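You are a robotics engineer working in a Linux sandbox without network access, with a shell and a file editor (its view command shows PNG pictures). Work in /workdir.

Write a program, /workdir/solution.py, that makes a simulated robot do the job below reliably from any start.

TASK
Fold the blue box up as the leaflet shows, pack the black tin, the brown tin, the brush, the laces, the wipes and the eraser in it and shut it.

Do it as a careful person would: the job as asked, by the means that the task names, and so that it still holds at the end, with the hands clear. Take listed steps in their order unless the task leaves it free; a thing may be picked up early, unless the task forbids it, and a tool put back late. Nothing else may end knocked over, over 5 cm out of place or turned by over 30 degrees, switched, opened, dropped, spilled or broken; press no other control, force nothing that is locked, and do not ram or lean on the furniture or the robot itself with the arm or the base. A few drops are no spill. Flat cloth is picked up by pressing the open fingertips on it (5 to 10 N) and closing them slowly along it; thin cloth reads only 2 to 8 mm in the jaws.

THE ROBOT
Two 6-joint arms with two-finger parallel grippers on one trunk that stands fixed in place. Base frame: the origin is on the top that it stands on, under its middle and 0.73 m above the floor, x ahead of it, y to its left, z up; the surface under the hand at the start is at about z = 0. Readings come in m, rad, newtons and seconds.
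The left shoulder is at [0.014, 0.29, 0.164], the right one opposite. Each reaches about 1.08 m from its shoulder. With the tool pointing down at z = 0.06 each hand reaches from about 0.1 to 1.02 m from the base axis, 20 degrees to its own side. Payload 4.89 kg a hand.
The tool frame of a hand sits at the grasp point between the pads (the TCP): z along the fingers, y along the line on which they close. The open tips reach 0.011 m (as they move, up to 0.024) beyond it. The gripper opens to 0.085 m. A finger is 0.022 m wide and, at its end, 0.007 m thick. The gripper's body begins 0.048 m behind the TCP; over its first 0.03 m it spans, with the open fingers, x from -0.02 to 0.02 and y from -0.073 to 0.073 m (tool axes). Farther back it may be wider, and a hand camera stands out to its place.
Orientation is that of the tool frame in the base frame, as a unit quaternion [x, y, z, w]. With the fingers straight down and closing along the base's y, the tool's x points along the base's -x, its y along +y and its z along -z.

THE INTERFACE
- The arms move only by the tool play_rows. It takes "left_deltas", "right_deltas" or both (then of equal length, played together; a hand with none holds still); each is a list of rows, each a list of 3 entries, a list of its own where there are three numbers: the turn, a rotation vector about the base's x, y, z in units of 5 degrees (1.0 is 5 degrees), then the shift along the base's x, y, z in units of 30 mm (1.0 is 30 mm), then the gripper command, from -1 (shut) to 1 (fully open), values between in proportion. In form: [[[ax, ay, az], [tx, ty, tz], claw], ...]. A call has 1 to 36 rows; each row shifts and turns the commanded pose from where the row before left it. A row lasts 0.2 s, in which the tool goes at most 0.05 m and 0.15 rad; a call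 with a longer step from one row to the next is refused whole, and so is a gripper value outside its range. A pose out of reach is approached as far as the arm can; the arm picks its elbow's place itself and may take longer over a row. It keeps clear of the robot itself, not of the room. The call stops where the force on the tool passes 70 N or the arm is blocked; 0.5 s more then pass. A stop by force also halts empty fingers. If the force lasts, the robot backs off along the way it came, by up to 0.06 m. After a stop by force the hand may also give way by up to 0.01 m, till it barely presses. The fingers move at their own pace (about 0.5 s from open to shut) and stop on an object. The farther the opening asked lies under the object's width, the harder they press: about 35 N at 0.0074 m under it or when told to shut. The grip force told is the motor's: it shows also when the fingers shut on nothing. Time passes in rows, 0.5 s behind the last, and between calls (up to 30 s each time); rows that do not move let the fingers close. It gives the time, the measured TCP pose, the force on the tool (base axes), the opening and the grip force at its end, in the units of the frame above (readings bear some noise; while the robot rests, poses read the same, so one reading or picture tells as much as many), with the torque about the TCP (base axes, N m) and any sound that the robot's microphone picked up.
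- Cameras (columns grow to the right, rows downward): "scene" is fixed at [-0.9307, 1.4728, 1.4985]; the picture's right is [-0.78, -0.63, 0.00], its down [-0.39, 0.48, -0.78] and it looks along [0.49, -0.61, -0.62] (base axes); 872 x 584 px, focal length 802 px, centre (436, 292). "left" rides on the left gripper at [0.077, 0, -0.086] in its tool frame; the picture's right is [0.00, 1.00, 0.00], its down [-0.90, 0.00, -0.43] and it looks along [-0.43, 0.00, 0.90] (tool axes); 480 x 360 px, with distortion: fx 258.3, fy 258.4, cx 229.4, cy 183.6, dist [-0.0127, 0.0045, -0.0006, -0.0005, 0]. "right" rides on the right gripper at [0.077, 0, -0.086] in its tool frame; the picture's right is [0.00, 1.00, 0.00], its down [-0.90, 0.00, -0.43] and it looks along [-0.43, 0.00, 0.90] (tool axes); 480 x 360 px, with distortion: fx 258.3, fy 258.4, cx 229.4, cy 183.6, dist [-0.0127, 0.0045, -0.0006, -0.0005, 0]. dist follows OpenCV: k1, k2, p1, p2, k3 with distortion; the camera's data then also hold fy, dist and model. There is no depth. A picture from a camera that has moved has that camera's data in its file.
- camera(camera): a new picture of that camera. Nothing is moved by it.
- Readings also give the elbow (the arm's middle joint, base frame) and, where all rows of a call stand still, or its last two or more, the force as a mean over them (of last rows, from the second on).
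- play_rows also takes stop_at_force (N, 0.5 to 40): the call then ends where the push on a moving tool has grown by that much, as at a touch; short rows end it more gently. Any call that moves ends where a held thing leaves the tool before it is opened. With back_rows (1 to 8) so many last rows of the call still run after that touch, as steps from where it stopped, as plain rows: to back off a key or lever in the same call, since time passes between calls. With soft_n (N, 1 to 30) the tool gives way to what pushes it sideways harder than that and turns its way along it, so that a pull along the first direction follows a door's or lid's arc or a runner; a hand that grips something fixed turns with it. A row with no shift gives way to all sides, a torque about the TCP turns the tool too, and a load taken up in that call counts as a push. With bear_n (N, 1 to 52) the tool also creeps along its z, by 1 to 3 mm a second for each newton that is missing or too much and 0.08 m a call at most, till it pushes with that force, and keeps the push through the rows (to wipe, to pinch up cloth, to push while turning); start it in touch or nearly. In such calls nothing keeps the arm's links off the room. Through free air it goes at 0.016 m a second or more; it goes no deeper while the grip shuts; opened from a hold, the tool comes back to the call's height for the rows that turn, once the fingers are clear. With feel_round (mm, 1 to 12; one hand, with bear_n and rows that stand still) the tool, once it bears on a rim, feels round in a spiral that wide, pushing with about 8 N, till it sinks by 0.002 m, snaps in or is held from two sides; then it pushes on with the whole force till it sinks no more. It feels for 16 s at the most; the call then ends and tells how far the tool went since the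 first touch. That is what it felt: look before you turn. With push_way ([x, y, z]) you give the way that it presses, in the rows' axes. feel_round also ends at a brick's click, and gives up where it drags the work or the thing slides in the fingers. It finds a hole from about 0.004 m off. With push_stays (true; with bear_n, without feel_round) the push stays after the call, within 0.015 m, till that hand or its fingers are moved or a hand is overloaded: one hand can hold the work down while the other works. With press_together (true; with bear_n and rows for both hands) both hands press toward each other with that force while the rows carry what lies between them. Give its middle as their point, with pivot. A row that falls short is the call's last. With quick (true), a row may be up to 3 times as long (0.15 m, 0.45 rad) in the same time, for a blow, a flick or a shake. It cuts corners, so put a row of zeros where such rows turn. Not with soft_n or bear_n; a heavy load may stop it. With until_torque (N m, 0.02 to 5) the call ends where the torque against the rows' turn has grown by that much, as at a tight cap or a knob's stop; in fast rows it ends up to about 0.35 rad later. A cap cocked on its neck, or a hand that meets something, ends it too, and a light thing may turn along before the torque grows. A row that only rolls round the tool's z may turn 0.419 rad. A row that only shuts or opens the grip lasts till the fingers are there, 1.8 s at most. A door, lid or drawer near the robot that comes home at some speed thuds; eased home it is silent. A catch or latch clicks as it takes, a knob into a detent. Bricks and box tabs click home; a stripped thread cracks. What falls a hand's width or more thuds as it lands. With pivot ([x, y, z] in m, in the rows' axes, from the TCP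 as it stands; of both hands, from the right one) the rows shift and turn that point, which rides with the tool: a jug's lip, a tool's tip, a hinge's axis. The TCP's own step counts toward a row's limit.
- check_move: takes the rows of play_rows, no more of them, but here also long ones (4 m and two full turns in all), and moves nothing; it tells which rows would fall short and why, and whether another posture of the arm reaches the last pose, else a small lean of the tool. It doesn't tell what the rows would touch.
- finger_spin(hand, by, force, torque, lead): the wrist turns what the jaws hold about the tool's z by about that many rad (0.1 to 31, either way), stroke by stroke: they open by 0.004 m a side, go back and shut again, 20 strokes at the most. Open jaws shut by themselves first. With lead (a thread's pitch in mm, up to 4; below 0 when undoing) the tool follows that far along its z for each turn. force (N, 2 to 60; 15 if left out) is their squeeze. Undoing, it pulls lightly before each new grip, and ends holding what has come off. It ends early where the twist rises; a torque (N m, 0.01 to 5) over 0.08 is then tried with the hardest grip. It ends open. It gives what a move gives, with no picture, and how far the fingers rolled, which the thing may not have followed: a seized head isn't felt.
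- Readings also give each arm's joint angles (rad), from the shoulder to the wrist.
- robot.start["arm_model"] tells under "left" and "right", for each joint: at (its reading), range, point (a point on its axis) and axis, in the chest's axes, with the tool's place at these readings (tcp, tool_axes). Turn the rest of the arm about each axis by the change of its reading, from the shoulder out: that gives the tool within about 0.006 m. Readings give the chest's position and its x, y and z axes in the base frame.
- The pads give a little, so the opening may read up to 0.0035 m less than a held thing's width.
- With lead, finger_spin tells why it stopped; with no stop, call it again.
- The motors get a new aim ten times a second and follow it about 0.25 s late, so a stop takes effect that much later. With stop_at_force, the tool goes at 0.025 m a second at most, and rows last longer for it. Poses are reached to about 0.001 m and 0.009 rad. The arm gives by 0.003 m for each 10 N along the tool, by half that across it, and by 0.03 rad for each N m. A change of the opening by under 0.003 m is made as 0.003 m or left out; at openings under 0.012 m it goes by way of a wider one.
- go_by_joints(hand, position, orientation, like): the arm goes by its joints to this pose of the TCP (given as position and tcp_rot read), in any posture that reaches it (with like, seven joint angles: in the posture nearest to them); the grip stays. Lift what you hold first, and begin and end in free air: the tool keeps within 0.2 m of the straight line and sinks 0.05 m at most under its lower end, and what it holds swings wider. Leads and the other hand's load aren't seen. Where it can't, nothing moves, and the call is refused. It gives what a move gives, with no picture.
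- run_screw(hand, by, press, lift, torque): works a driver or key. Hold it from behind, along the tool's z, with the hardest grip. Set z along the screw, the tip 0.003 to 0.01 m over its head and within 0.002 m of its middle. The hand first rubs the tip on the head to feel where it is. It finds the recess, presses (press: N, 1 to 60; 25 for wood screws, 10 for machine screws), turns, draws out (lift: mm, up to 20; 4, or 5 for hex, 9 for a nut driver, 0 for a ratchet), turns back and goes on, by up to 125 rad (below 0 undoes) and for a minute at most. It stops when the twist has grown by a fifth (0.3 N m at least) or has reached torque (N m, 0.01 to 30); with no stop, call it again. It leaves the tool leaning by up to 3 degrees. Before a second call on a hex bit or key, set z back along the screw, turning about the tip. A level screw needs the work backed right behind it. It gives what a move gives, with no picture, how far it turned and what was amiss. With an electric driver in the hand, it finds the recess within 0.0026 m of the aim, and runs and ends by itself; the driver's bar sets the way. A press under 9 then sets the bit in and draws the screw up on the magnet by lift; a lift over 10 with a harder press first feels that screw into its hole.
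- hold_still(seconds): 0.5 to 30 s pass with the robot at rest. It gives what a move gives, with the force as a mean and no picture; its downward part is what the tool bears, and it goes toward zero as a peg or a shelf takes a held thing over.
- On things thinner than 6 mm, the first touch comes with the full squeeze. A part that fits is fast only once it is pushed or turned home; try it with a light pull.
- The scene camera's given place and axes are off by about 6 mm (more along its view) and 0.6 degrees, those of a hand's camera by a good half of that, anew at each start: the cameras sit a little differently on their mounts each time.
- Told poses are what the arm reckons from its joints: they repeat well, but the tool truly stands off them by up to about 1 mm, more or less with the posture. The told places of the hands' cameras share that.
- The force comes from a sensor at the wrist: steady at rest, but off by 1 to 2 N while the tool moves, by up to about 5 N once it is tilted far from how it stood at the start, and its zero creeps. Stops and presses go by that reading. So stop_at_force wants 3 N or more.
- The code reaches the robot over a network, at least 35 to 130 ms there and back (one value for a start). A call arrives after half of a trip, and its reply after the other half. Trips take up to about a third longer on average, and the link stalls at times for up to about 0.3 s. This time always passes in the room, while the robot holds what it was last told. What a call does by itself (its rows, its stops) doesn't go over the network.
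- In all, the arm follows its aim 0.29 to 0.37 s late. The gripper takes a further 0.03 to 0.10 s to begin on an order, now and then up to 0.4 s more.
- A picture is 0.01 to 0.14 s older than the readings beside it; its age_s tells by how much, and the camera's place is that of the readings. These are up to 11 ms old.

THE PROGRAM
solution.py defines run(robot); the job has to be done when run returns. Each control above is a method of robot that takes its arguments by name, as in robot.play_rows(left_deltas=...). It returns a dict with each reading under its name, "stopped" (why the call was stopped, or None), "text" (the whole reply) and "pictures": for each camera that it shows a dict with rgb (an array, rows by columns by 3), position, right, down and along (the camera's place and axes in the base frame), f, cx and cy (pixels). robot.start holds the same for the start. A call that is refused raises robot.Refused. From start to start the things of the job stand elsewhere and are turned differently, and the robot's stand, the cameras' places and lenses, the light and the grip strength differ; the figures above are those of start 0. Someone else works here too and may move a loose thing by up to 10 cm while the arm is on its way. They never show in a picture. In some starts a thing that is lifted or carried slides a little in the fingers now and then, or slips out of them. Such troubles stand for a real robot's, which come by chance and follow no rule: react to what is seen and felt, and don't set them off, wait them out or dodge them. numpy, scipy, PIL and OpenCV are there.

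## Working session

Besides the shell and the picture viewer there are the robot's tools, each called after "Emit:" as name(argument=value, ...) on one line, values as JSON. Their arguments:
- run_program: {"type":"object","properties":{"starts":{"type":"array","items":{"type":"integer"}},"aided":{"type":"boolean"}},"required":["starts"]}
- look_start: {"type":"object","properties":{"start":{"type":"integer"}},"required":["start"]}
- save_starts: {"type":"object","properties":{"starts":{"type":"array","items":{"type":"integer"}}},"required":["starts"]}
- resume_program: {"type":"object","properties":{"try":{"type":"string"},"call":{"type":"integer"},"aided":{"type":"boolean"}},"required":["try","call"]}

Start 0 reads:
t: 0.0
left_position: [0.5509, 0.1063, 0.311]
left_tcp_rot: [0.0, 1.0, 0.0, 0.0]
left_contact_force: [0.0, 0.0, 0.0]
left_ft_torque: [0.0, 0.0, 0.0]
left_grip_width: 0.0853
left_grip_force: 0.0
left_joint angles: [0.337, 0.18, 0.0, 1.466, 1.646, 1.571, 0.337]
left_elbow: [0.1291, 0.388, 0.5821]
right_position: [0.4918, -0.2696, 0.294]
right_tcp_rot: [0.0, 1.0, 0.0, 0.0]
right_contact_force: [0.0, 0.0, 0.0]
right_ft_torque: [0.0, 0.0, 0.0]
right_grip_width: 0.0853
right_grip_force: 0.0
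right_joint angles: [0.037, -0.122, 0.0, 1.82, 1.698, 1.571, 0.037]
right_elbow: [0.008, -0.4149, 0.586]
chest position: [-0.0001, -0.0, 0.164]
chest axes: [[1.0, 0.0, 0.0], [0.0, 1.0, 0.0], [0.0, 0.0, 1.0]]
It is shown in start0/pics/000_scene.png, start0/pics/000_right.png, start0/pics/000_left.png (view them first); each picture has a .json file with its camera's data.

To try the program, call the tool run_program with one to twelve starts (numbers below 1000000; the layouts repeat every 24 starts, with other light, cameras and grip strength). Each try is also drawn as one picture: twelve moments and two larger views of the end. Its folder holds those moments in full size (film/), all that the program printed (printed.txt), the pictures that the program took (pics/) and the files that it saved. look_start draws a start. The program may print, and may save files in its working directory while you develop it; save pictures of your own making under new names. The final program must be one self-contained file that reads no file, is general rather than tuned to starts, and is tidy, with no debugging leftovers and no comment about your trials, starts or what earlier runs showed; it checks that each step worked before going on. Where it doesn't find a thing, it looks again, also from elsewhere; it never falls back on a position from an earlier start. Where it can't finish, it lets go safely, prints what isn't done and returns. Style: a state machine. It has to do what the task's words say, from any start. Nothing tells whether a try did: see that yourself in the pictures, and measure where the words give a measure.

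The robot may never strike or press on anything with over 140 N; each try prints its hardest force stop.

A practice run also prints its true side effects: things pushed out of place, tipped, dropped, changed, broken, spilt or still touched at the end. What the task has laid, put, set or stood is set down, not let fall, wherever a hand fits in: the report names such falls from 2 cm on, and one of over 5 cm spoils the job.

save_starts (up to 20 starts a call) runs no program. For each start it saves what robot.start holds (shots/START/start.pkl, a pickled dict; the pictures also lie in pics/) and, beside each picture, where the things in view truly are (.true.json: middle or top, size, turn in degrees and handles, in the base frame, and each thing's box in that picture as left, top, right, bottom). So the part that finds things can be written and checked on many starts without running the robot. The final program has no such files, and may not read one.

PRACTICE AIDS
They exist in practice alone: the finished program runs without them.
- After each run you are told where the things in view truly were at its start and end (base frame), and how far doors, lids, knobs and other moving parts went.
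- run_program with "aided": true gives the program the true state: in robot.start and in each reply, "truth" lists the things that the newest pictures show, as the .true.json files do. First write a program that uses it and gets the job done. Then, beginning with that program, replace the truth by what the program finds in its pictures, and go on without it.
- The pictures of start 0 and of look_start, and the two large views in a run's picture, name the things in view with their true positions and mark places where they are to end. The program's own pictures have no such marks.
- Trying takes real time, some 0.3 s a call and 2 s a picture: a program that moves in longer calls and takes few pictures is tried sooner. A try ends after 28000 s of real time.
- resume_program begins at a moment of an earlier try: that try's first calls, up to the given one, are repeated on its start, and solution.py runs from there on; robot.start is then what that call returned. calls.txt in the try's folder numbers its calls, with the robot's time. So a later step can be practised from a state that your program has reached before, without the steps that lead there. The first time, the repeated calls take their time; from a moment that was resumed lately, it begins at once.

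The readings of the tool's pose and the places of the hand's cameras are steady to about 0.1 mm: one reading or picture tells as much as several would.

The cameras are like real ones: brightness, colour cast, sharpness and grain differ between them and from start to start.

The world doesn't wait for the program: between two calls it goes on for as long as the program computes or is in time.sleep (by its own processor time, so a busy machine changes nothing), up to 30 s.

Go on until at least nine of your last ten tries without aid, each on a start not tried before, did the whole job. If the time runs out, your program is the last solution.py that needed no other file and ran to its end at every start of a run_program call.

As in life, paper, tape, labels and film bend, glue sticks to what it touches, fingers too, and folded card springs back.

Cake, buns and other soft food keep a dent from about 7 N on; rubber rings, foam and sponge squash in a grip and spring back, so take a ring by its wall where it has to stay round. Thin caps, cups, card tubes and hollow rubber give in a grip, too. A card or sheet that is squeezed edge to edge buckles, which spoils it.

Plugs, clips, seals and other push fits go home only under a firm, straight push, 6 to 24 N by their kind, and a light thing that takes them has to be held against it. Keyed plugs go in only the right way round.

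```bash
cd /workdir; ls -laR . | head -50; cat start0/pics/*.json; nproc; free -g; python3 -V
```

```text
.:
total 16
drwxr-xr-x  4 agent agent 4096 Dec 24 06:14 .
drwxr-xr-x 22 root  root  4096 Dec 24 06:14 ..
drwxr-xr-x  2 agent agent 4096 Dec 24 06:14 pics
drwxr-xr-x  3 agent agent 4096 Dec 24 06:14 start0

./pics:
total 8
drwxr-xr-x 2 agent agent 4096 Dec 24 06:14 .
drwxr-xr-x 4 agent agent 4096 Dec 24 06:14 ..

./start0:
total 12
drwxr-xr-x 3 agent agent 4096 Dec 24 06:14 .
drwxr-xr-x 4 agent agent 4096 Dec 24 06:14 ..
drwxr-xr-x 2 agent agent 4096 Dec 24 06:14 pics

./start0/pics:
total 1180
drwxr-xr-x 2 agent agent   4096 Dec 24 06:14 .
drwxr-xr-x 3 agent agent   4096 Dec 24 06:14 ..
-rw-r--r-- 1 agent agent    274 Jan  1  1970 000_left.json
-rw-r--r-- 1 agent agent 246791 Jan  1  1970 000_left.png
-rw-r--r-- 1 agent agent    275 Jan  1  1970 000_right.json
-rw-r--r-- 1 agent agent 216211 Jan  1  1970 000_right.png
-rw-r--r-- 1 agent agent    200 Jan  1  1970 000_scene.json
-rw-r--r-- 1 agent agent 720434 Jan  1  1970 000_scene.png
{"position": [0.4742, 0.1066, 0.3973], "right": [0.001, 1.0, -0.0012], "down": [0.902, -0.0004, 0.4317], "along": [0.4317, -0.0015, -0.902], "f": 258.3, "cx": 229.4, "cy": 183.6, "fy": 258.4, "dist": [-0.0127, 0.0045, -0.0006, -0.0005, 0], "model": "radial", "age_s": 0.032}{"position": [0.415, -0.2689, 0.3794], "right": [0.001, 1.0, -0.0002], "down": [0.902, -0.0008, 0.4317], "along": [0.4317, -0.0005, -0.9021], "f": 258.3, "cx": 229.4, "cy": 183.6, "fy": 258.4, "dist": [-0.0127, 0.0045, -0.0006, -0.0005, 0], "model": "radial", "age_s": 0.041}{"position": [-0.9307, 1.4728, 1.4985], "right": [-0.7768, -0.6298, 0.0], "down": [-0.3923, 0.4838, -0.7823], "along": [0.4927, -0.6077, -0.6229], "f": 802.3, "cx": 436.0, "cy": 292.0, "age_s": 0.048}2
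               total        used        free      shared  buff/cache   available
Mem:               3           0           3           0           0           3
Swap:              0           0           0
Python 3.13.15
```

View /workdir/start0/pics/000_scene.png

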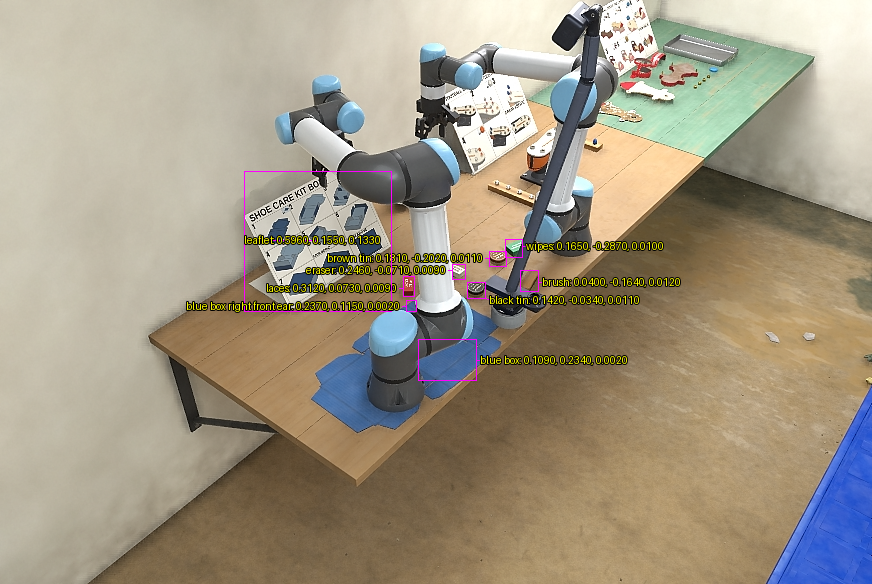

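View /workdir/start0/pics/000_right.png

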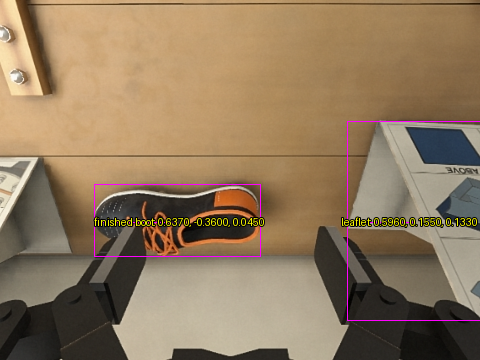

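View /workdir/start0/pics/000_left.png

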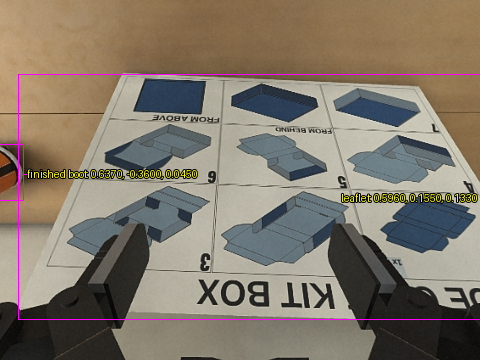

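Emit:
save_starts(starts=[0,1,2,3,4,5,6,7,8,9,10,11])

```text
shots/0: start.pkl, pics/000_scene.true.json, pics/000_right.true.json, pics/000_left.true.json
shots/1: start.pkl, pics/000_scene.true.json, pics/000_right.true.json, pics/000_left.true.json
shots/2: start.pkl, pics/000_scene.true.json, pics/000_right.true.json, pics/000_left.true.json
shots/3: start.pkl, pics/000_scene.true.json, pics/000_right.true.json, pics/000_left.true.json
shots/4: start.pkl, pics/000_scene.true.json, pics/000_right.true.json, pics/000_left.true.json
shots/5: start.pkl, pics/000_scene.true.json, pics/000_right.true.json, pics/000_left.true.json
shots/6: start.pkl, pics/000_scene.true.json, pics/000_right.true.json, pics/000_left.true.json
shots/7: start.pkl, pics/000_scene.true.json, pics/000_right.true.json, pics/000_left.true.json
shots/8: start.pkl, pics/000_scene.true.json, pics/000_right.true.json, pics/000_left.true.json
shots/9: start.pkl, pics/000_scene.true.json, pics/000_right.true.json, pics/000_left.true.json
shots/10: start.pkl, pics/000_scene.true.json, pics/000_right.true.json, pics/000_left.true.json
shots/11: start.pkl, pics/000_scene.true.json, pics/000_right.true.json, pics/000_left.true.json
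```

Emit:
look_start(start=1)

```text
t: 0.0
left_position: [0.5306, 0.5778, 0.3125]
left_tcp_rot: [0.0, 1.0, 0.0, 0.0]
left_contact_force: [0.0, 0.0, 0.0]
left_ft_torque: [0.0, 0.0, 0.0]
left_grip_width: 0.0851
left_grip_force: 0.1
left_joint angles: [-0.597, -0.03, 0.0, 1.688, 1.658, 1.571, -0.597]
left_elbow: [0.054, 0.4068, 0.5891]
right_position: [0.4748, 0.0236, 0.2904]
right_tcp_rot: [0.002, 1.0, 0.001, 0.0]
right_contact_force: [0.0, 0.0, 0.0]
right_ft_torque: [0.0, 0.0, 0.0]
right_grip_width: 0.0851
right_grip_force: 0.0
right_joint angles: [0.597, 0.244, 0.0, 1.438, 1.684, 1.571, 0.599]
right_elbow: [0.1412, -0.3569, 0.576]
chest position: [0.0, -0.0001, 0.1641]
chest axes: [[1.0, -0.0004, 0.0], [0.0004, 1.0, 0.0], [0.0, 0.0, 1.0]]
pictures: runs/002_start1/pics/000_scene.png, runs/002_start1/pics/000_right.png, runs/002_start1/pics/000_left.png
```

```bash
cd /workdir; ls -R shots/0; for f in shots/0/pics/*.true.json; do echo $f; cat $f; echo; done; python3 -c "
import pickle
d=pickle.load(open('shots/0/start.pkl','rb'))
for k,v in d.items():
    if k!='pictures': print(k,v)
for k,v in d['pictures'].items(): print(k,{a:(b.shape if a=='rgb' else b) for a,b in v.items()})
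"
```

```text
shots/0:
pics
start.pkl

shots/0/pics:
000_left.json
000_left.png
000_left.true.json
000_right.json
000_right.png
000_right.true.json
000_scene.json
000_scene.png
000_scene.true.json
shots/0/pics/000_left.true.json
{"time_s": 0.0, "things": [{"name": "blue box", "centre": [0.109, 0.234, 0.002], "size": [0.213, 0.173, 0.003], "yaw": -3.0, "tilt": 0, "foot_top_z": [0.0, 0.003]}, {"name": "black tin", "centre": [0.142, -0.034, 0.011], "size": [0.052, 0.052, 0.021], "yaw": 91.0, "tilt": 0, "foot_top_z": [0.0, 0.021]}, {"name": "brown tin", "centre": [0.181, -0.202, 0.011], "size": [0.052, 0.052, 0.021], "yaw": 78.0, "tilt": 0, "foot_top_z": [0.0, 0.021]}, {"name": "brush", "centre": [0.04, -0.164, 0.012], "size": [0.092, 0.032, 0.023], "yaw": 104.0, "tilt": 0, "foot_top_z": [0.0, 0.023]}, {"name": "laces", "centre": [0.312, 0.073, 0.009], "size": [0.075, 0.03, 0.018], "yaw": -51.0, "tilt": 0, "foot_top_z": [0.0, 0.018]}, {"name": "wipes", "centre": [0.165, -0.287, 0.01], "size": [0.066, 0.044, 0.02], "yaw": 71.0, "tilt": 0, "foot_top_z": [0.0, 0.02]}, {"name": "eraser", "centre": [0.246, -0.071, 0.009], "size": [0.052, 0.03, 0.018], "yaw": 2.0, "tilt": 0, "foot_top_z": [0.0, 0.018]}, {"name": "leaflet", "centre": [0.596, 0.155, 0.133], "size": [0.42, 0.193, 0.265], "yaw": -93.0, "tilt": 0, "foot_top_z": [0.0, 0.265], "box": [18, 74, 482, 319]}, {"name": "finished boot", "centre": [0.637, -0.36, 0.045], "size": [0.27, 0.095, 0.09], "yaw": -82.0, "tilt": 0, "foot_top_z": [0.0, 0.09], "box": [-24, 144, 23, 200]}, {"name": "blue box right front ear", "centre": [0.237, 0.115, 0.002], "handles": [[0.231, 0.092, 0.002]], "moves": "turns", "axis": [-1.0, 0.05, 0.0], "pivot": [0.239, 0.144, 0.002], "now": -0.0, "shut_open": [90.0, 0.0]}]}
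shots/0/pics/000_right.true.json
{"time_s": 0.0, "things": [{"name": "blue box", "centre": [0.109, 0.234, 0.002], "size": [0.213, 0.173, 0.003], "yaw": -3.0, "tilt": 0, "foot_top_z": [0.0, 0.003]}, {"name": "black tin", "centre": [0.142, -0.034, 0.011], "size": [0.052, 0.052, 0.021], "yaw": 91.0, "tilt": 0, "foot_top_z": [0.0, 0.021]}, {"name": "brown tin", "centre": [0.181, -0.202, 0.011], "size": [0.052, 0.052, 0.021], "yaw": 78.0, "tilt": 0, "foot_top_z": [0.0, 0.021]}, {"name": "brush", "centre": [0.04, -0.164, 0.012], "size": [0.092, 0.032, 0.023], "yaw": 104.0, "tilt": 0, "foot_top_z": [0.0, 0.023]}, {"name": "laces", "centre": [0.312, 0.073, 0.009], "size": [0.075, 0.03, 0.018], "yaw": -51.0, "tilt": 0, "foot_top_z": [0.0, 0.018]}, {"name": "wipes", "centre": [0.165, -0.287, 0.01], "size": [0.066, 0.044, 0.02], "yaw": 71.0, "tilt": 0, "foot_top_z": [0.0, 0.02]}, {"name": "eraser", "centre": [0.246, -0.071, 0.009], "size": [0.052, 0.03, 0.018], "yaw": 2.0, "tilt": 0, "foot_top_z": [0.0, 0.018]}, {"name": "leaflet", "centre": [0.596, 0.155, 0.133], "size": [0.42, 0.193, 0.265], "yaw": -93.0, "tilt": 0, "foot_top_z": [0.0, 0.265], "box": [347, 121, 482, 320]}, {"name": "finished boot", "centre": [0.637, -0.36, 0.045], "size": [0.27, 0.095, 0.09], "yaw": -82.0, "tilt": 0, "foot_top_z": [0.0, 0.09], "box": [94, 184, 260, 256]}, {"name": "blue box right front ear", "centre": [0.237, 0.115, 0.002], "handles": [[0.231, 0.092, 0.002]], "moves": "turns", "axis": [-1.0, 0.05, 0.0], "pivot": [0.239, 0.144, 0.002], "now": -0.0, "shut_open": [90.0, 0.0]}]}
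shots/0/pics/000_scene.true.json
{"time_s": 0.0, "things": [{"name": "blue box", "centre": [0.109, 0.234, 0.002], "size": [0.213, 0.173, 0.003], "yaw": -3.0, "tilt": 0, "foot_top_z": [0.0, 0.003], "box": [418, 339, 476, 380]}, {"name": "black tin", "centre": [0.142, -0.034, 0.011], "size": [0.052, 0.052, 0.021], "yaw": 91.0, "tilt": 0, "foot_top_z": [0.0, 0.021], "box": [467, 282, 485, 298]}, {"name": "brown tin", "centre": [0.181, -0.202, 0.011], "size": [0.052, 0.052, 0.021], "yaw": 78.0, "tilt": 0, "foot_top_z": [0.0, 0.021], "box": [489, 251, 506, 266]}, {"name": "brush", "centre": [0.04, -0.164, 0.012], "size": [0.092, 0.032, 0.023], "yaw": 104.0, "tilt": 0, "foot_top_z": [0.0, 0.023], "box": [520, 270, 538, 291]}, {"name": "laces", "centre": [0.312, 0.073, 0.009], "size": [0.075, 0.03, 0.018], "yaw": -51.0, "tilt": 0, "foot_top_z": [0.0, 0.018], "box": [403, 276, 414, 296]}, {"name": "wipes", "centre": [0.165, -0.287, 0.01], "size": [0.066, 0.044, 0.02], "yaw": 71.0, "tilt": 0, "foot_top_z": [0.0, 0.02], "box": [505, 239, 522, 257]}, {"name": "eraser", "centre": [0.246, -0.071, 0.009], "size": [0.052, 0.03, 0.018], "yaw": 2.0, "tilt": 0, "foot_top_z": [0.0, 0.018], "box": [452, 264, 465, 279]}, {"name": "leaflet", "centre": [0.596, 0.155, 0.133], "size": [0.42, 0.193, 0.265], "yaw": -93.0, "tilt": 0, "foot_top_z": [0.0, 0.265], "box": [244, 171, 391, 311]}, {"name": "finished boot", "centre": [0.637, -0.36, 0.045], "size": [0.27, 0.095, 0.09], "yaw": -82.0, "tilt": 0, "foot_top_z": [0.0, 0.09]}, {"name": "blue box right front ear", "centre": [0.237, 0.115, 0.002], "handles": [[0.231, 0.092, 0.002]], "moves": "turns", "axis": [-1.0, 0.05, 0.0], "pivot": [0.239, 0.144, 0.002], "now": -0.0, "shut_open": [90.0, 0.0], "box": [406, 300, 416, 311]}]}
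stopped None
text t: 0.0
left_position: [0.5509, 0.1063, 0.311]
left_tcp_rot: [0.0, 1.0, 0.0, 0.0]
left_contact_force: [0.0, 0.0, 0.0]
left_ft_torque: [0.0, 0.0, 0.0]
left_grip_width: 0.0853
left_grip_force: 0.0
left_joint angles: [0.337, 0.18, 0.0, 1.466, 1.646, 1.571, 0.337]
left_elbow: [0.1291, 0.388, 0.5821]
right_position: [0.4918, -0.2696, 0.294]
right_tcp_rot: [0.0, 1.0, 0.0, 0.0]
right_contact_force: [0.0, 0.0, 0.0]
right_ft_torque: [0.0, 0.0, 0.0]
right_grip_width: 0.0853
right_grip_force: 0.0
right_joint angles: [0.037, -0.122, 0.0, 1.82, 1.698, 1.571, 0.037]
right_elbow: [0.008, -0.4149, 0.586]
chest position: [-0.0001, -0.0, 0.164]
chest axes: [[1.0, 0.0, 0.0], [0.0, 1.0, 0.0], [0.0, 0.0, 1.0]]
t 0.0
left_position [0.5509, 0.1063, 0.311]
left_tcp_rot [0.0, 1.0, 0.0, 0.0]
left_contact_force [0.0, 0.0, 0.0]
left_ft_torque [0.0, 0.0, 0.0]
left_grip_width 0.0853
left_grip_force 0.0
left_joint angles [0.337, 0.18, 0.0, 1.466, 1.646, 1.571, 0.337]
left_elbow [0.1291, 0.388, 0.5821]
right_position [0.4918, -0.2696, 0.294]
right_tcp_rot [0.0, 1.0, 0.0, 0.0]
right_contact_force [0.0, 0.0, 0.0]
right_ft_torque [0.0, 0.0, 0.0]
right_grip_width 0.0853
right_grip_force 0.0
right_joint angles [0.037, -0.122, 0.0, 1.82, 1.698, 1.571, 0.037]
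right_elbow [0.008, -0.4149, 0.586]
chest position [-0.0001, -0.0, 0.164]
chest axes [[1.0, 0.0, 0.0], [0.0, 1.0, 0.0], [0.0, 0.0, 1.0]]
arm_model {'left': {'at': [0.33667, 0.17977, 0.0, 1.46573, 1.64619, 1.57027, 0.3365], 'range': [[-2.96706, 2.96706], [-1.65806, 1.95477], [0.0, 0.0], [0.03491, 2.86234], [-1.15192, 4.76475], [-2.96706, 2.96706], [-3.05433, 3.05433]], 'point': [[0.06, 0.42, 0.0], [0.0144, 0.2897, 0.0], [0.0144, 0.2897, 0.0], [0.1294, 0.3883, 0.4182], [0.4983, 0.2592, 0.3889], [0.4564, 0.1393, 0.3889], [0.5508, 0.1062, 0.289]], 'axis': [[0.0, 0.0, -1.0], [0.3303, 0.9439, 0.0], [0.0, 0.0, 0.0], [0.3303, 0.9439, 0.0], [-0.3303, -0.9439, 0.0], [0.9439, -0.3303, 0.0008], [-0.0006, 0.0007, 1.0]], 'slides': [False, False, False, False, False, False, False], 'tcp': [0.5509, 0.1061, 0.147], 'tool_axes': [[-1.0, 0.0002, -0.0006], [0.0002, 1.0, -0.0007], [0.0006, -0.0007, -1.0]]}, 'right': {'at': [0.03735, -0.122, 0.0, 1.8202, 1.69838, 1.57027, 0.03735], 'range': [[-2.96706, 2.96706], [-1.65806, 1.95477], [0.0, 0.0], [0.03491, 2.86234], [-1.15192, 4.76475], [-2.96706, 2.96706], [-3.05433, 3.05433]], 'point': [[0.06, -0.42, 0.0], [0.0548, -0.2821, 0.0], [0.0548, -0.2821, 0.0], [0.008, -0.4149, 0.4219], [0.3966, -0.4004, 0.3721], [0.3919, -0.2735, 0.3721], [0.4918, -0.2697, 0.2721]], 'axis': [[0.0, 0.0, 1.0], [-0.0373, 0.9993, 0.0], [0.0, 0.0, 0.0], [-0.0373, 0.9993, 0.0], [0.0373, -0.9993, 0.0], [-0.9993, -0.0373, -0.0002], [0.0002, 0.0005, -1.0]], 'slides': [False, False, False, False, False, False, False], 'tcp': [0.4918, -0.2697, 0.1301], 'tool_axes': [[-1.0, 0.0, -0.0002], [0.0, 1.0, 0.0005], [0.0002, 0.0005, -1.0]]}}
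scene {'position': array([-0.9307,  1.4728,  1.4985]), 'right': array([-0.7768, -0.6298,  0.    ]), 'down': array([-0.3923,  0.4838, -0.7823]), 'along': array([ 0.4927, -0.6077, -0.6229]), 'f': 802.3, 'cx': 436.0, 'cy': 292.0, 'age_s': 0.048, 'rgb': (584, 872, 3)}
right {'position': array([ 0.415 , -0.2689,  0.3794]), 'right': array([ 1.e-03,  1.e+00, -2.e-04]), 'down': array([ 9.020e-01, -8.000e-04,  4.317e-01]), 'along': array([ 4.317e-01, -5.000e-04, -9.021e-01]), 'f': 258.3, 'cx': 229.4, 'cy': 183.6, 'fy': 258.4, 'dist': array([-0.0127,  0.0045, -0.0006, -0.0005,  0.    ]), 'model': 'radial', 'age_s': 0.041, 'rgb': (360, 480, 3)}
left {'position': array([0.4742, 0.1066, 0.3973]), 'right': array([ 0.001 ,  1.    , -0.0012]), 'down': array([ 9.020e-01, -4.000e-04,  4.317e-01]), 'along': array([ 0.4317, -0.0015, -0.902 ]), 'f': 258.3, 'cx': 229.4, 'cy': 183.6, 'fy': 258.4, 'dist': array([-0.0127,  0.0045, -0.0006, -0.0005,  0.    ]), 'model': 'radial', 'age_s': 0.032, 'rgb': (360, 480, 3)}
```

View /workdir/runs/002_start1/pics/000_scene.png

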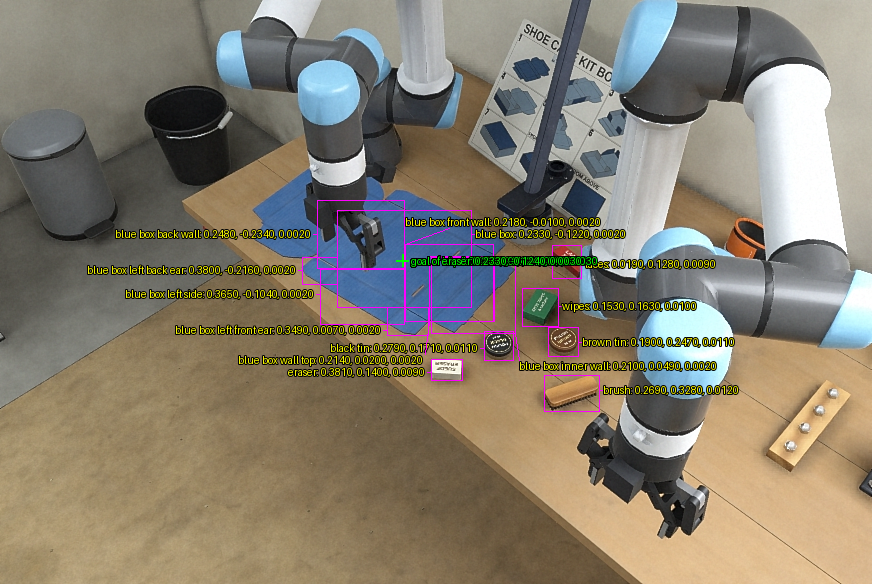

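Emit:
save_starts(starts=[12,13,14,15,16,17,18,19,20,21,22,23])

```text
shots/12: start.pkl, pics/000_scene.true.json, pics/000_right.true.json, pics/000_left.true.json
shots/13: start.pkl, pics/000_scene.true.json, pics/000_right.true.json, pics/000_left.true.json
shots/14: start.pkl, pics/000_scene.true.json, pics/000_right.true.json, pics/000_left.true.json
shots/15: start.pkl, pics/000_scene.true.json, pics/000_right.true.json, pics/000_left.true.json
shots/16: start.pkl, pics/000_scene.true.json, pics/000_right.true.json, pics/000_left.true.json
shots/17: start.pkl, pics/000_scene.true.json, pics/000_right.true.json, pics/000_left.true.json
shots/18: start.pkl, pics/000_scene.true.json, pics/000_right.true.json, pics/000_left.true.json
shots/19: start.pkl, pics/000_scene.true.json, pics/000_right.true.json, pics/000_left.true.json
shots/20: start.pkl, pics/000_scene.true.json, pics/000_right.true.json, pics/000_left.true.json
shots/21: start.pkl, pics/000_scene.true.json, pics/000_right.true.json, pics/000_left.true.json
shots/22: start.pkl, pics/000_scene.true.json, pics/000_right.true.json, pics/000_left.true.json
shots/23: start.pkl, pics/000_scene.true.json, pics/000_right.true.json, pics/000_left.true.json
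```

```bash
cd /workdir; cat > /tmp/m.py <<'E'
import json,pickle,numpy as np,cv2,glob
for s in range(24):
    d=pickle.load(open(f'shots/{s}/start.pkl','rb'))
    T={}
    for c in ['scene','left','right']:
        for t in json.load(open(f'shots/{s}/pics/000_{c}.true.json'))['things']: T[t['name']]=t
    print('==',s,'L',d['left_position'],'R',d['right_position'],'cam',d['pictures']['scene']['position'],d['pictures']['scene']['f'], 'base',d['arm_model']['left']['point'][0],d['arm_model']['right']['point'][0], d['chest position'])
    for n,t in T.items():
        if n.startswith('blue box '): continue
        print('   ',n,t['centre'],t.get('size'),t.get('yaw'))
for k in range(4):
    ims=[cv2.imread(f'shots/{s}/pics/000_scene.png') for s in range(k*6,k*6+6)]
    for i,im in enumerate(ims): cv2.putText(im,str(k*6+i),(10,40),0,1.4,(0,0,255),3)
    M=np.vstack([np.hstack(ims[i*2:i*2+2]) for i in range(3)])
    cv2.imwrite(f'/tmp/m{k}.jpg',M)
E
python3 /tmp/m.py
```

```text
== 0 L [0.5509, 0.1063, 0.311] R [0.4918, -0.2696, 0.294] cam [-0.9307  1.4728  1.4985] 802.3 base [0.06, 0.42, 0.0] [0.06, -0.42, 0.0] [-0.0001, -0.0, 0.164]
    blue box [0.109, 0.234, 0.002] [0.213, 0.173, 0.003] -3.0
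    black tin [0.142, -0.034, 0.011] [0.052, 0.052, 0.021] 91.0
    brown tin [0.181, -0.202, 0.011] [0.052, 0.052, 0.021] 78.0
    brush [0.04, -0.164, 0.012] [0.092, 0.032, 0.023] 104.0
    laces [0.312, 0.073, 0.009] [0.075, 0.03, 0.018] -51.0
    wipes [0.165, -0.287, 0.01] [0.066, 0.044, 0.02] 71.0
    eraser [0.246, -0.071, 0.009] [0.052, 0.03, 0.018] 2.0
    leaflet [0.596, 0.155, 0.133] [0.42, 0.193, 0.265] -93.0
    finished boot [0.637, -0.36, 0.045] [0.27, 0.095, 0.09] -82.0
== 1 L [0.5306, 0.5778, 0.3125] R [0.4748, 0.0236, 0.2904] cam [0.996  0.7372 1.1423] 802.3 base [0.06, 0.42, 0.0] [0.06, -0.42, 0.0] [0.0, -0.0001, 0.1641]
    blue box [0.233, -0.122, 0.002] [0.213, 0.173, 0.003] -172.0
    black tin [0.279, 0.171, 0.011] [0.052, 0.052, 0.021] -30.0
    brown tin [0.19, 0.247, 0.011] [0.052, 0.052, 0.021] 170.0
    brush [0.269, 0.328, 0.012] [0.092, 0.032, 0.023] 156.0
    laces [0.019, 0.128, 0.009] [0.075, 0.03, 0.018] 82.0
    wipes [0.153, 0.163, 0.01] [0.066, 0.044, 0.02] -164.0
    eraser [0.381, 0.14, 0.009] [0.052, 0.03, 0.018] -50.0
== 2 L [0.55, 0.1109, 0.3378] R [0.4463, -0.4139, 0.263] cam [-0.1042 -0.0124  0.8309] 328.3 base [0.06, 0.42, 0.0] [0.06, -0.42, 0.0] [0.0, -0.0003, 0.164]
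    blue box [0.181, 0.17, 0.002] [0.213, 0.173, 0.003] 0.0
    black tin [0.187, -0.179, 0.011] [0.052, 0.052, 0.021] -166.0
    brown tin [0.232, -0.334, 0.011] [0.052, 0.052, 0.021] -106.0
    brush [0.049, -0.154, 0.012] [0.092, 0.032, 0.023] 82.0
    laces [0.123, -0.073, 0.009] [0.075, 0.03, 0.018] -4.0
    wipes [0.337, -0.199, 0.01] [0.066, 0.044, 0.02] 3.0
    eraser [0.298, -0.104, 0.009] [0.052, 0.03, 0.018] 123.0
    finished boot [0.637, -0.46, 0.045] [0.27, 0.095, 0.09] -82.0
    leaflet [0.447, 0.245, 0.133] [0.42, 0.193, 0.265] -89.0
== 3 L [0.5576, 0.0645, 0.2715] R [0.4846, -0.4925, 0.3374] cam [-0.3638 -0.6501  0.8022] 638.8 base [0.06, 0.42, 0.0] [0.06, -0.42, 0.0] [0.0, 0.0001, 0.1639]
    blue box [0.104, 0.184, 0.002] [0.213, 0.173, 0.003] -8.0
    black tin [0.074, -0.107, 0.011] [0.052, 0.052, 0.021] 138.0
    brown tin [0.043, -0.225, 0.011] [0.052, 0.052, 0.021] -31.0
    brush [0.239, -0.119, 0.012] [0.092, 0.032, 0.023] -162.0
    wipes [0.267, -0.026, 0.01] [0.066, 0.044, 0.02] -78.0
    leaflet [0.644, -0.78, 0.133] [0.42, 0.193, 0.265] -90.0
    finished boot [0.637, -0.36, 0.045] [0.27, 0.095, 0.09] -82.0
== 4 L [0.5881, 0.3031, 0.3107] R [0.5367, -0.1655, 0.2805] cam [-0.574   1.1098  0.8409] 802.3 base [0.06, 0.42, 0.0] [0.06, -0.42, 0.0] [-0.0, 0.0002, 0.1641]
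    blue box [0.128, 0.231, 0.002] [0.213, 0.173, 0.003] 14.0
    black tin [0.181, -0.053, 0.011] [0.052, 0.052, 0.021] -160.0
    brown tin [0.355, 0.066, 0.011] [0.052, 0.052, 0.021] -156.0
    brush [0.09, -0.074, 0.012] [0.092, 0.032, 0.023] -78.0
    laces [0.026, -0.193, 0.009] [0.075, 0.03, 0.018] -35.0
    wipes [0.279, -0.067, 0.01] [0.066, 0.044, 0.02] -164.0
    eraser [0.193, -0.154, 0.009] [0.052, 0.03, 0.018] -116.0
    leaflet [0.451, 0.359, 0.133] [0.42, 0.193, 0.265] -83.0
    finished boot [0.637, -0.36, 0.045] [0.27, 0.095, 0.09] -82.0
== 5 L [0.4746, -0.0203, 0.2738] R [0.5673, -0.4665, 0.2953] cam [-0.4389 -0.6252  0.7623] 710.0 base [0.06, 0.42, 0.0] [0.06, -0.42, 0.0] [-0.0, 0.0001, 0.1641]
    blue box [0.155, 0.188, 0.002] [0.213, 0.173, 0.003] 5.0
    black tin [0.051, -0.129, 0.011] [0.052, 0.052, 0.021] 94.0
    brown tin [0.149, -0.15, 0.011] [0.052, 0.052, 0.021] -151.0
    brush [0.329, -0.116, 0.012] [0.092, 0.032, 0.023] -80.0
    laces [0.167, -0.266, 0.009] [0.075, 0.03, 0.018] 16.0
    wipes [0.053, -0.261, 0.01] [0.066, 0.044, 0.02] 86.0
    eraser [0.385, -0.269, 0.009] [0.052, 0.03, 0.018] -48.0
    finished boot [0.637, -0.46, 0.045] [0.27, 0.095, 0.09] -82.0
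    leaflet [0.539, 0.161, 0.133] [0.42, 0.193, 0.265] -95.0
== 6 L [0.5583, 0.0536, 0.2869] R [0.3234, -0.7401, 0.3172] cam [-1.2652  1.3244  1.3716] 802.3 base [0.06, 0.42, 0.0] [0.06, -0.42, 0.0] [-0.0001, 0.0002, 0.164]
    blue box [0.156, 0.175, 0.002] [0.213, 0.173, 0.003] -1.0
    black tin [0.035, -0.136, 0.011] [0.052, 0.052, 0.021] -90.0
    brown tin [0.24, -0.32, 0.011] [0.052, 0.052, 0.021] -28.0
    brush [0.126, -0.299, 0.012] [0.092, 0.032, 0.023] -20.0
    laces [0.365, -0.105, 0.009] [0.075, 0.03, 0.018] -35.0
    wipes [0.175, -0.162, 0.01] [0.066, 0.044, 0.02] -161.0
    eraser [0.269, -0.21, 0.009] [0.052, 0.03, 0.018] 75.0
    leaflet [0.644, -0.88, 0.133] [0.42, 0.193, 0.265] -90.0
== 7 L [0.6193, 0.1892, 0.2336] R [0.5281, -0.3602, 0.3163] cam [-0.2178  0.5603  0.9886] 470.2 base [0.06, 0.42, 0.0] [0.06, -0.42, 0.0] [0.0002, -0.0001, 0.1639]
    blue box [0.094, 0.224, 0.002] [0.213, 0.173, 0.003] 1.0
    black tin [0.036, -0.098, 0.011] [0.052, 0.052, 0.021] -100.0
    brown tin [0.141, -0.071, 0.011] [0.052, 0.052, 0.021] 85.0
    brush [0.252, -0.245, 0.012] [0.092, 0.032, 0.023] 23.0
    laces [0.172, -0.156, 0.009] [0.075, 0.03, 0.018] 157.0
    wipes [0.233, -0.025, 0.01] [0.066, 0.044, 0.02] -105.0
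    eraser [0.044, -0.2, 0.009] [0.052, 0.03, 0.018] 0.0
    leaflet [0.481, 0.305, 0.133] [0.42, 0.193, 0.265] -90.0
    finished boot [0.637, -0.36, 0.045] [0.27, 0.095, 0.09] -82.0
== 8 L [0.47, -0.0669, 0.2596] R [0.304, -0.7753, 0.2603] cam [-0.6062  0.4429  0.7423] 658.4 base [0.06, 0.42, 0.0] [0.06, -0.42, 0.0] [-0.0, 0.0001, 0.1641]
    blue box [0.084, 0.159, 0.002] [0.213, 0.173, 0.003] 4.0
    black tin [0.221, -0.139, 0.011] [0.052, 0.052, 0.021] 114.0
    brown tin [0.074, -0.104, 0.011] [0.052, 0.052, 0.021] -14.0
    brush [0.083, -0.211, 0.012] [0.092, 0.032, 0.023] 13.0
    laces [0.34, -0.191, 0.009] [0.075, 0.03, 0.018] -39.0
    wipes [0.252, -0.251, 0.01] [0.066, 0.044, 0.02] 65.0
    eraser [0.171, -0.342, 0.009] [0.052, 0.03, 0.018] -129.0
    leaflet [0.644, -0.88, 0.133] [0.42, 0.193, 0.265] -90.0
== 9 L [0.5572, 0.0651, 0.3371] R [0.628, -0.4602, 0.2328] cam [-0.465   0.8022  1.1738] 782.7 base [0.06, 0.42, 0.0] [0.06, -0.42, 0.0] [0.0, 0.0001, 0.1642]
    blue box [0.104, 0.196, 0.002] [0.213, 0.173, 0.003] -17.0
    black tin [0.115, -0.241, 0.011] [0.052, 0.052, 0.021] -121.0
    brown tin [0.369, -0.205, 0.011] [0.052, 0.052, 0.021] -139.0
    brush [0.162, -0.128, 0.012] [0.092, 0.032, 0.023] 14.0
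    laces [0.238, -0.05, 0.009] [0.075, 0.03, 0.018] 141.0
    eraser [0.255, -0.207, 0.009] [0.052, 0.03, 0.018] 85.0
    finished boot [0.637, -0.36, 0.045] [0.27, 0.095, 0.09] -82.0
    leaflet [0.644, -0.78, 0.133] [0.42, 0.193, 0.265] -90.0
== 10 L [0.5281, 0.1889, 0.2954] R [0.496, -0.2624, 0.3356] cam [-0.0382 -0.0533  1.0907] 696.2 base [0.06, 0.42, 0.0] [0.06, -0.42, 0.0] [0.0, -0.0, 0.164]
    blue box [0.161, 0.227, 0.002] [0.213, 0.173, 0.003] -23.0
    black tin [0.096, -0.03, 0.011] [0.052, 0.052, 0.021] -118.0
    brown tin [0.286, -0.197, 0.011] [0.052, 0.052, 0.021] 37.0
    brush [0.087, -0.136, 0.012] [0.092, 0.032, 0.023] -178.0
    laces [0.223, -0.051, 0.009] [0.075, 0.03, 0.018] 98.0
    wipes [0.192, -0.148, 0.01] [0.066, 0.044, 0.02] 36.0
    eraser [0.406, -0.102, 0.009] [0.052, 0.03, 0.018] 126.0
    leaflet [0.493, 0.163, 0.133] [0.42, 0.193, 0.265] -88.0
    finished boot [0.637, -0.36, 0.045] [0.27, 0.095, 0.09] -82.0
== 11 L [0.5566, 0.0683, 0.2443] R [0.4388, -0.4024, 0.2525] cam [-0.7323  0.6687  0.7979] 802.3 base [0.06, 0.42, 0.0] [0.06, -0.42, 0.0] [-0.0, -0.0001, 0.1639]
    blue box [0.175, 0.167, 0.002] [0.213, 0.173, 0.003] 20.0
    black tin [0.406, -0.26, 0.011] [0.052, 0.052, 0.021] -58.0
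    brown tin [0.202, -0.092, 0.011] [0.052, 0.052, 0.021] 23.0
    brush [0.044, -0.134, 0.012] [0.092, 0.032, 0.023] -67.0
    laces [0.313, -0.072, 0.009] [0.075, 0.03, 0.018] -48.0
    wipes [0.212, -0.297, 0.01] [0.066, 0.044, 0.02] -91.0
    eraser [0.305, -0.168, 0.009] [0.052, 0.03, 0.018] 135.0
    leaflet [0.579, 0.094, 0.133] [0.42, 0.193, 0.265] -77.0
    finished boot [0.637, -0.46, 0.045] [0.27, 0.095, 0.09] -82.0
== 12 L [0.489, 0.2749, 0.2482] R [0.6092, -0.2704, 0.3126] cam [-1.7963  1.6343  1.5143] 802.3 base [0.06, 0.42, 0.0] [0.06, -0.42, 0.0] [0.0, 0.0001, 0.1642]
    blue box [0.153, 0.222, 0.002] [0.213, 0.173, 0.003] 10.0
    black tin [0.191, -0.249, 0.011] [0.052, 0.052, 0.021] 104.0
    brown tin [0.222, -0.036, 0.011] [0.052, 0.052, 0.021] 23.0
    brush [0.395, -0.119, 0.012] [0.092, 0.032, 0.023] -66.0
    laces [0.094, -0.055, 0.009] [0.075, 0.03, 0.018] -126.0
    wipes [0.321, -0.014, 0.01] [0.066, 0.044, 0.02] -115.0
    leaflet [0.573, 0.177, 0.133] [0.42, 0.193, 0.265] -73.0
    finished boot [0.637, -0.41, 0.045] [0.27, 0.095, 0.09] -82.0
== 13 L [0.5036, 0.2475, 0.2521] R [0.6283, -0.239, 0.3091] cam [-0.2769 -0.4288  0.839 ] 745.9 base [0.06, 0.42, 0.0] [0.06, -0.42, 0.0] [0.0001, -0.0, 0.164]
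    blue box [0.109, 0.219, 0.002] [0.213, 0.173, 0.003] 10.0
    black tin [0.07, -0.13, 0.011] [0.052, 0.052, 0.021] -118.0
    brown tin [0.305, 0.028, 0.011] [0.052, 0.052, 0.021] -52.0
    brush [0.255, -0.123, 0.012] [0.092, 0.032, 0.023] -11.0
    wipes [0.158, -0.072, 0.01] [0.066, 0.044, 0.02] 84.0
    eraser [0.396, -0.029, 0.009] [0.052, 0.03, 0.018] 93.0
    leaflet [0.508, 0.243, 0.133] [0.42, 0.193, 0.265] -100.0
    finished boot [0.637, -0.36, 0.045] [0.27, 0.095, 0.09] -82.0
== 14 L [0.5876, 0.2664, 0.2704] R [0.5748, -0.2556, 0.2908] cam [-0.3822  0.6966  0.8472] 692.0 base [0.06, 0.42, 0.0] [0.06, -0.42, 0.0] [0.0, 0.0, 0.1638]
    blue box [0.1, 0.232, 0.002] [0.213, 0.173, 0.003] -10.0
    black tin [0.258, -0.093, 0.011] [0.052, 0.052, 0.021] 9.0
    brown tin [0.112, -0.114, 0.011] [0.052, 0.052, 0.021] 7.0
    laces [0.008, -0.104, 0.009] [0.075, 0.03, 0.018] 30.0
    wipes [0.171, -0.236, 0.01] [0.066, 0.044, 0.02] 124.0
    eraser [0.078, -0.243, 0.009] [0.052, 0.03, 0.018] -144.0
    leaflet [0.452, 0.366, 0.133] [0.42, 0.193, 0.265] -86.0
    finished boot [0.637, -0.36, 0.045] [0.27, 0.095, 0.09] -82.0
== 15 L [0.61, 0.2278, 0.286] R [0.501, -0.2518, 0.24] cam [-0.1075  0.0121  0.8298] 331.6 base [0.06, 0.42, 0.0] [0.06, -0.42, 0.0] [-0.0001, -0.0, 0.1641]
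    blue box [0.206, 0.27, 0.002] [0.213, 0.173, 0.003] -4.0
    black tin [0.289, -0.062, 0.011] [0.052, 0.052, 0.021] 68.0
    brown tin [0.125, -0.227, 0.011] [0.052, 0.052, 0.021] 161.0
    brush [0.026, -0.238, 0.012] [0.092, 0.032, 0.023] 141.0
    laces [0.059, -0.136, 0.009] [0.075, 0.03, 0.018] -98.0
    wipes [0.241, -0.169, 0.01] [0.066, 0.044, 0.02] -127.0
    eraser [0.111, -0.022, 0.009] [0.052, 0.03, 0.018] -143.0
    leaflet [0.467, 0.27, 0.133] [0.42, 0.193, 0.265] -90.0
    finished boot [0.637, -0.36, 0.045] [0.27, 0.095, 0.09] -82.0
== 16 L [0.5528, 0.0915, 0.2858] R [0.6078, -0.5331, 0.3268] cam [-0.7214 -0.9289  1.5369] 802.3 base [0.06, 0.42, 0.0] [0.06, -0.42, 0.0] [0.0003, -0.0, 0.1641]
    blue box [0.121, 0.166, 0.002] [0.213, 0.173, 0.003] 1.0
    black tin [0.017, -0.096, 0.011] [0.052, 0.052, 0.021] 12.0
    brown tin [0.323, -0.061, 0.011] [0.052, 0.052, 0.021] 82.0
    brush [0.033, -0.203, 0.012] [0.092, 0.032, 0.023] 72.0
    wipes [0.213, -0.135, 0.01] [0.066, 0.044, 0.02] 135.0
    leaflet [0.644, -0.88, 0.133] [0.42, 0.193, 0.265] -90.0
    finished boot [0.637, -0.46, 0.045] [0.27, 0.095, 0.09] -82.0
== 17 L [0.5609, 0.0097, 0.3205] R [0.2941, -0.7356, 0.2725] cam [-0.1032 -0.0069  0.8321] 434.5 base [0.06, 0.42, 0.0] [0.06, -0.42, 0.0] [0.0001, 0.0001, 0.164]
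    blue box [0.169, 0.181, 0.002] [0.213, 0.173, 0.003] 12.0
    black tin [0.013, -0.116, 0.011] [0.052, 0.052, 0.021] -105.0
    brown tin [0.187, -0.377, 0.011] [0.052, 0.052, 0.021] -171.0
    brush [0.122, -0.193, 0.012] [0.092, 0.032, 0.023] 174.0
    laces [0.146, -0.29, 0.009] [0.075, 0.03, 0.018] 12.0
    wipes [0.295, -0.131, 0.01] [0.066, 0.044, 0.02] 137.0
    eraser [0.418, -0.186, 0.009] [0.052, 0.03, 0.018] -140.0
    leaflet [0.644, -0.88, 0.133] [0.42, 0.193, 0.265] -90.0
== 18 L [0.5609, -0.0054, 0.3414] R [0.4396, -0.5027, 0.306] cam [-0.4811  1.1915  1.1295] 802.3 base [0.06, 0.42, 0.0] [0.06, -0.42, 0.0] [0.0, -0.0, 0.1638]
    blue box [0.242, 0.04, 0.002] [0.213, 0.173, 0.003] 37.0
    black tin [0.408, -0.196, 0.011] [0.052, 0.052, 0.021] -154.0
    brown tin [0.071, -0.149, 0.011] [0.052, 0.052, 0.021] 161.0
    brush [0.068, -0.26, 0.012] [0.092, 0.032, 0.023] 166.0
    laces [0.225, -0.412, 0.009] [0.075, 0.03, 0.018] 156.0
    wipes [0.196, -0.212, 0.01] [0.066, 0.044, 0.02] -170.0
    eraser [0.348, -0.369, 0.009] [0.052, 0.03, 0.018] 58.0
    leaflet [0.599, -0.01, 0.133] [0.42, 0.193, 0.265] -83.0
    finished boot [0.637, -0.51, 0.045] [0.27, 0.095, 0.09] -82.0
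== 19 L [0.5577, 0.0627, 0.3402] R [0.3585, -0.7191, 0.326] cam [-1.2429 -1.3769  1.6151] 802.3 base [0.06, 0.42, 0.0] [0.06, -0.42, 0.0] [-0.0001, -0.0001, 0.164]
    blue box [0.071, 0.211, 0.002] [0.213, 0.173, 0.003] 28.0
    black tin [0.2, -0.03, 0.011] [0.052, 0.052, 0.021] 47.0
    brown tin [0.193, -0.137, 0.011] [0.052, 0.052, 0.021] -76.0
    brush [0.303, -0.213, 0.012] [0.092, 0.032, 0.023] -94.0
    wipes [0.094, -0.278, 0.01] [0.066, 0.044, 0.02] -143.0
    eraser [0.258, -0.117, 0.009] [0.052, 0.03, 0.018] 87.0
    leaflet [0.594, -0.83, 0.133] [0.42, 0.193, 0.265] -90.0
== 20 L [0.53, 0.184, 0.3196] R [0.5318, -0.1778, 0.2592] cam [-0.0789 -0.0701  1.0293] 555.9 base [0.06, 0.42, 0.0] [0.06, -0.42, 0.0] [0.0001, -0.0, 0.164]
    blue box [0.158, 0.235, 0.002] [0.213, 0.173, 0.003] -23.0
    black tin [0.098, -0.074, 0.011] [0.052, 0.052, 0.021] -69.0
    brown tin [0.34, 0.024, 0.011] [0.052, 0.052, 0.021] 71.0
    brush [0.107, -0.168, 0.012] [0.092, 0.032, 0.023] -9.0
    laces [0.251, -0.213, 0.009] [0.075, 0.03, 0.018] 42.0
    wipes [0.242, -0.06, 0.01] [0.066, 0.044, 0.02] 115.0
    eraser [0.337, -0.181, 0.009] [0.052, 0.03, 0.018] -146.0
    leaflet [0.549, 0.205, 0.133] [0.42, 0.193, 0.265] -103.0
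    finished boot [0.637, -0.41, 0.045] [0.27, 0.095, 0.09] -82.0
== 21 L [0.3939, 0.5581, 0.2567] R [0.4746, 0.0165, 0.2968] cam [ 0.2009 -0.7729  0.8462] 658.7 base [0.06, 0.42, 0.0] [0.06, -0.42, 0.0] [-0.0, 0.0, 0.1641]
    blue box [0.162, -0.181, 0.002] [0.213, 0.173, 0.003] 180.0
    black tin [0.205, 0.118, 0.011] [0.052, 0.052, 0.021] 99.0
    brown tin [-0.003, 0.111, 0.011] [0.052, 0.052, 0.021] 39.0
    brush [0.087, 0.097, 0.012] [0.092, 0.032, 0.023] 89.0
    laces [0.203, 0.328, 0.009] [0.075, 0.03, 0.018] -27.0
    wipes [-0.006, 0.265, 0.01] [0.066, 0.044, 0.02] -140.0
    eraser [0.165, 0.243, 0.009] [0.052, 0.03, 0.018] -23.0
== 22 L [0.6448, 0.0637, 0.2357] R [0.5341, -0.3642, 0.3278] cam [-0.733   1.4879  0.5601] 802.3 base [0.06, 0.42, 0.0] [0.06, -0.42, 0.0] [-0.0001, 0.0001, 0.1643]
    blue box [0.15, 0.198, 0.002] [0.213, 0.173, 0.003] -13.0
    brown tin [0.127, -0.057, 0.011] [0.052, 0.052, 0.021] 111.0
    brush [0.005, -0.164, 0.012] [0.092, 0.032, 0.023] 25.0
    laces [0.145, -0.215, 0.009] [0.075, 0.03, 0.018] -161.0
    leaflet [0.458, 0.163, 0.133] [0.42, 0.193, 0.265] -91.0
    finished boot [0.637, -0.46, 0.045] [0.27, 0.095, 0.09] -82.0
== 23 L [0.5667, 0.1914, 0.3199] R [0.5821, -0.2364, 0.3009] cam [-0.5959  1.243   1.3572] 802.3 base [0.06, 0.42, 0.0] [0.06, -0.42, 0.0] [-0.0, -0.0001, 0.164]
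    blue box [0.089, 0.232, 0.002] [0.213, 0.173, 0.003] -6.0
    black tin [0.094, -0.106, 0.011] [0.052, 0.052, 0.021] 46.0
    brown tin [0.015, -0.203, 0.011] [0.052, 0.052, 0.021] -10.0
    brush [0.247, -0.113, 0.012] [0.092, 0.032, 0.023] -159.0
    laces [0.335, -0.039, 0.009] [0.075, 0.03, 0.018] -176.0
    wipes [0.453, -0.095, 0.01] [0.066, 0.044, 0.02] -171.0
    eraser [0.295, -0.228, 0.009] [0.052, 0.03, 0.018] -76.0
    leaflet [0.548, 0.172, 0.133] [0.42, 0.193, 0.265] -90.0
    finished boot [0.637, -0.36, 0.045] [0.27, 0.095, 0.09] -82.0
```

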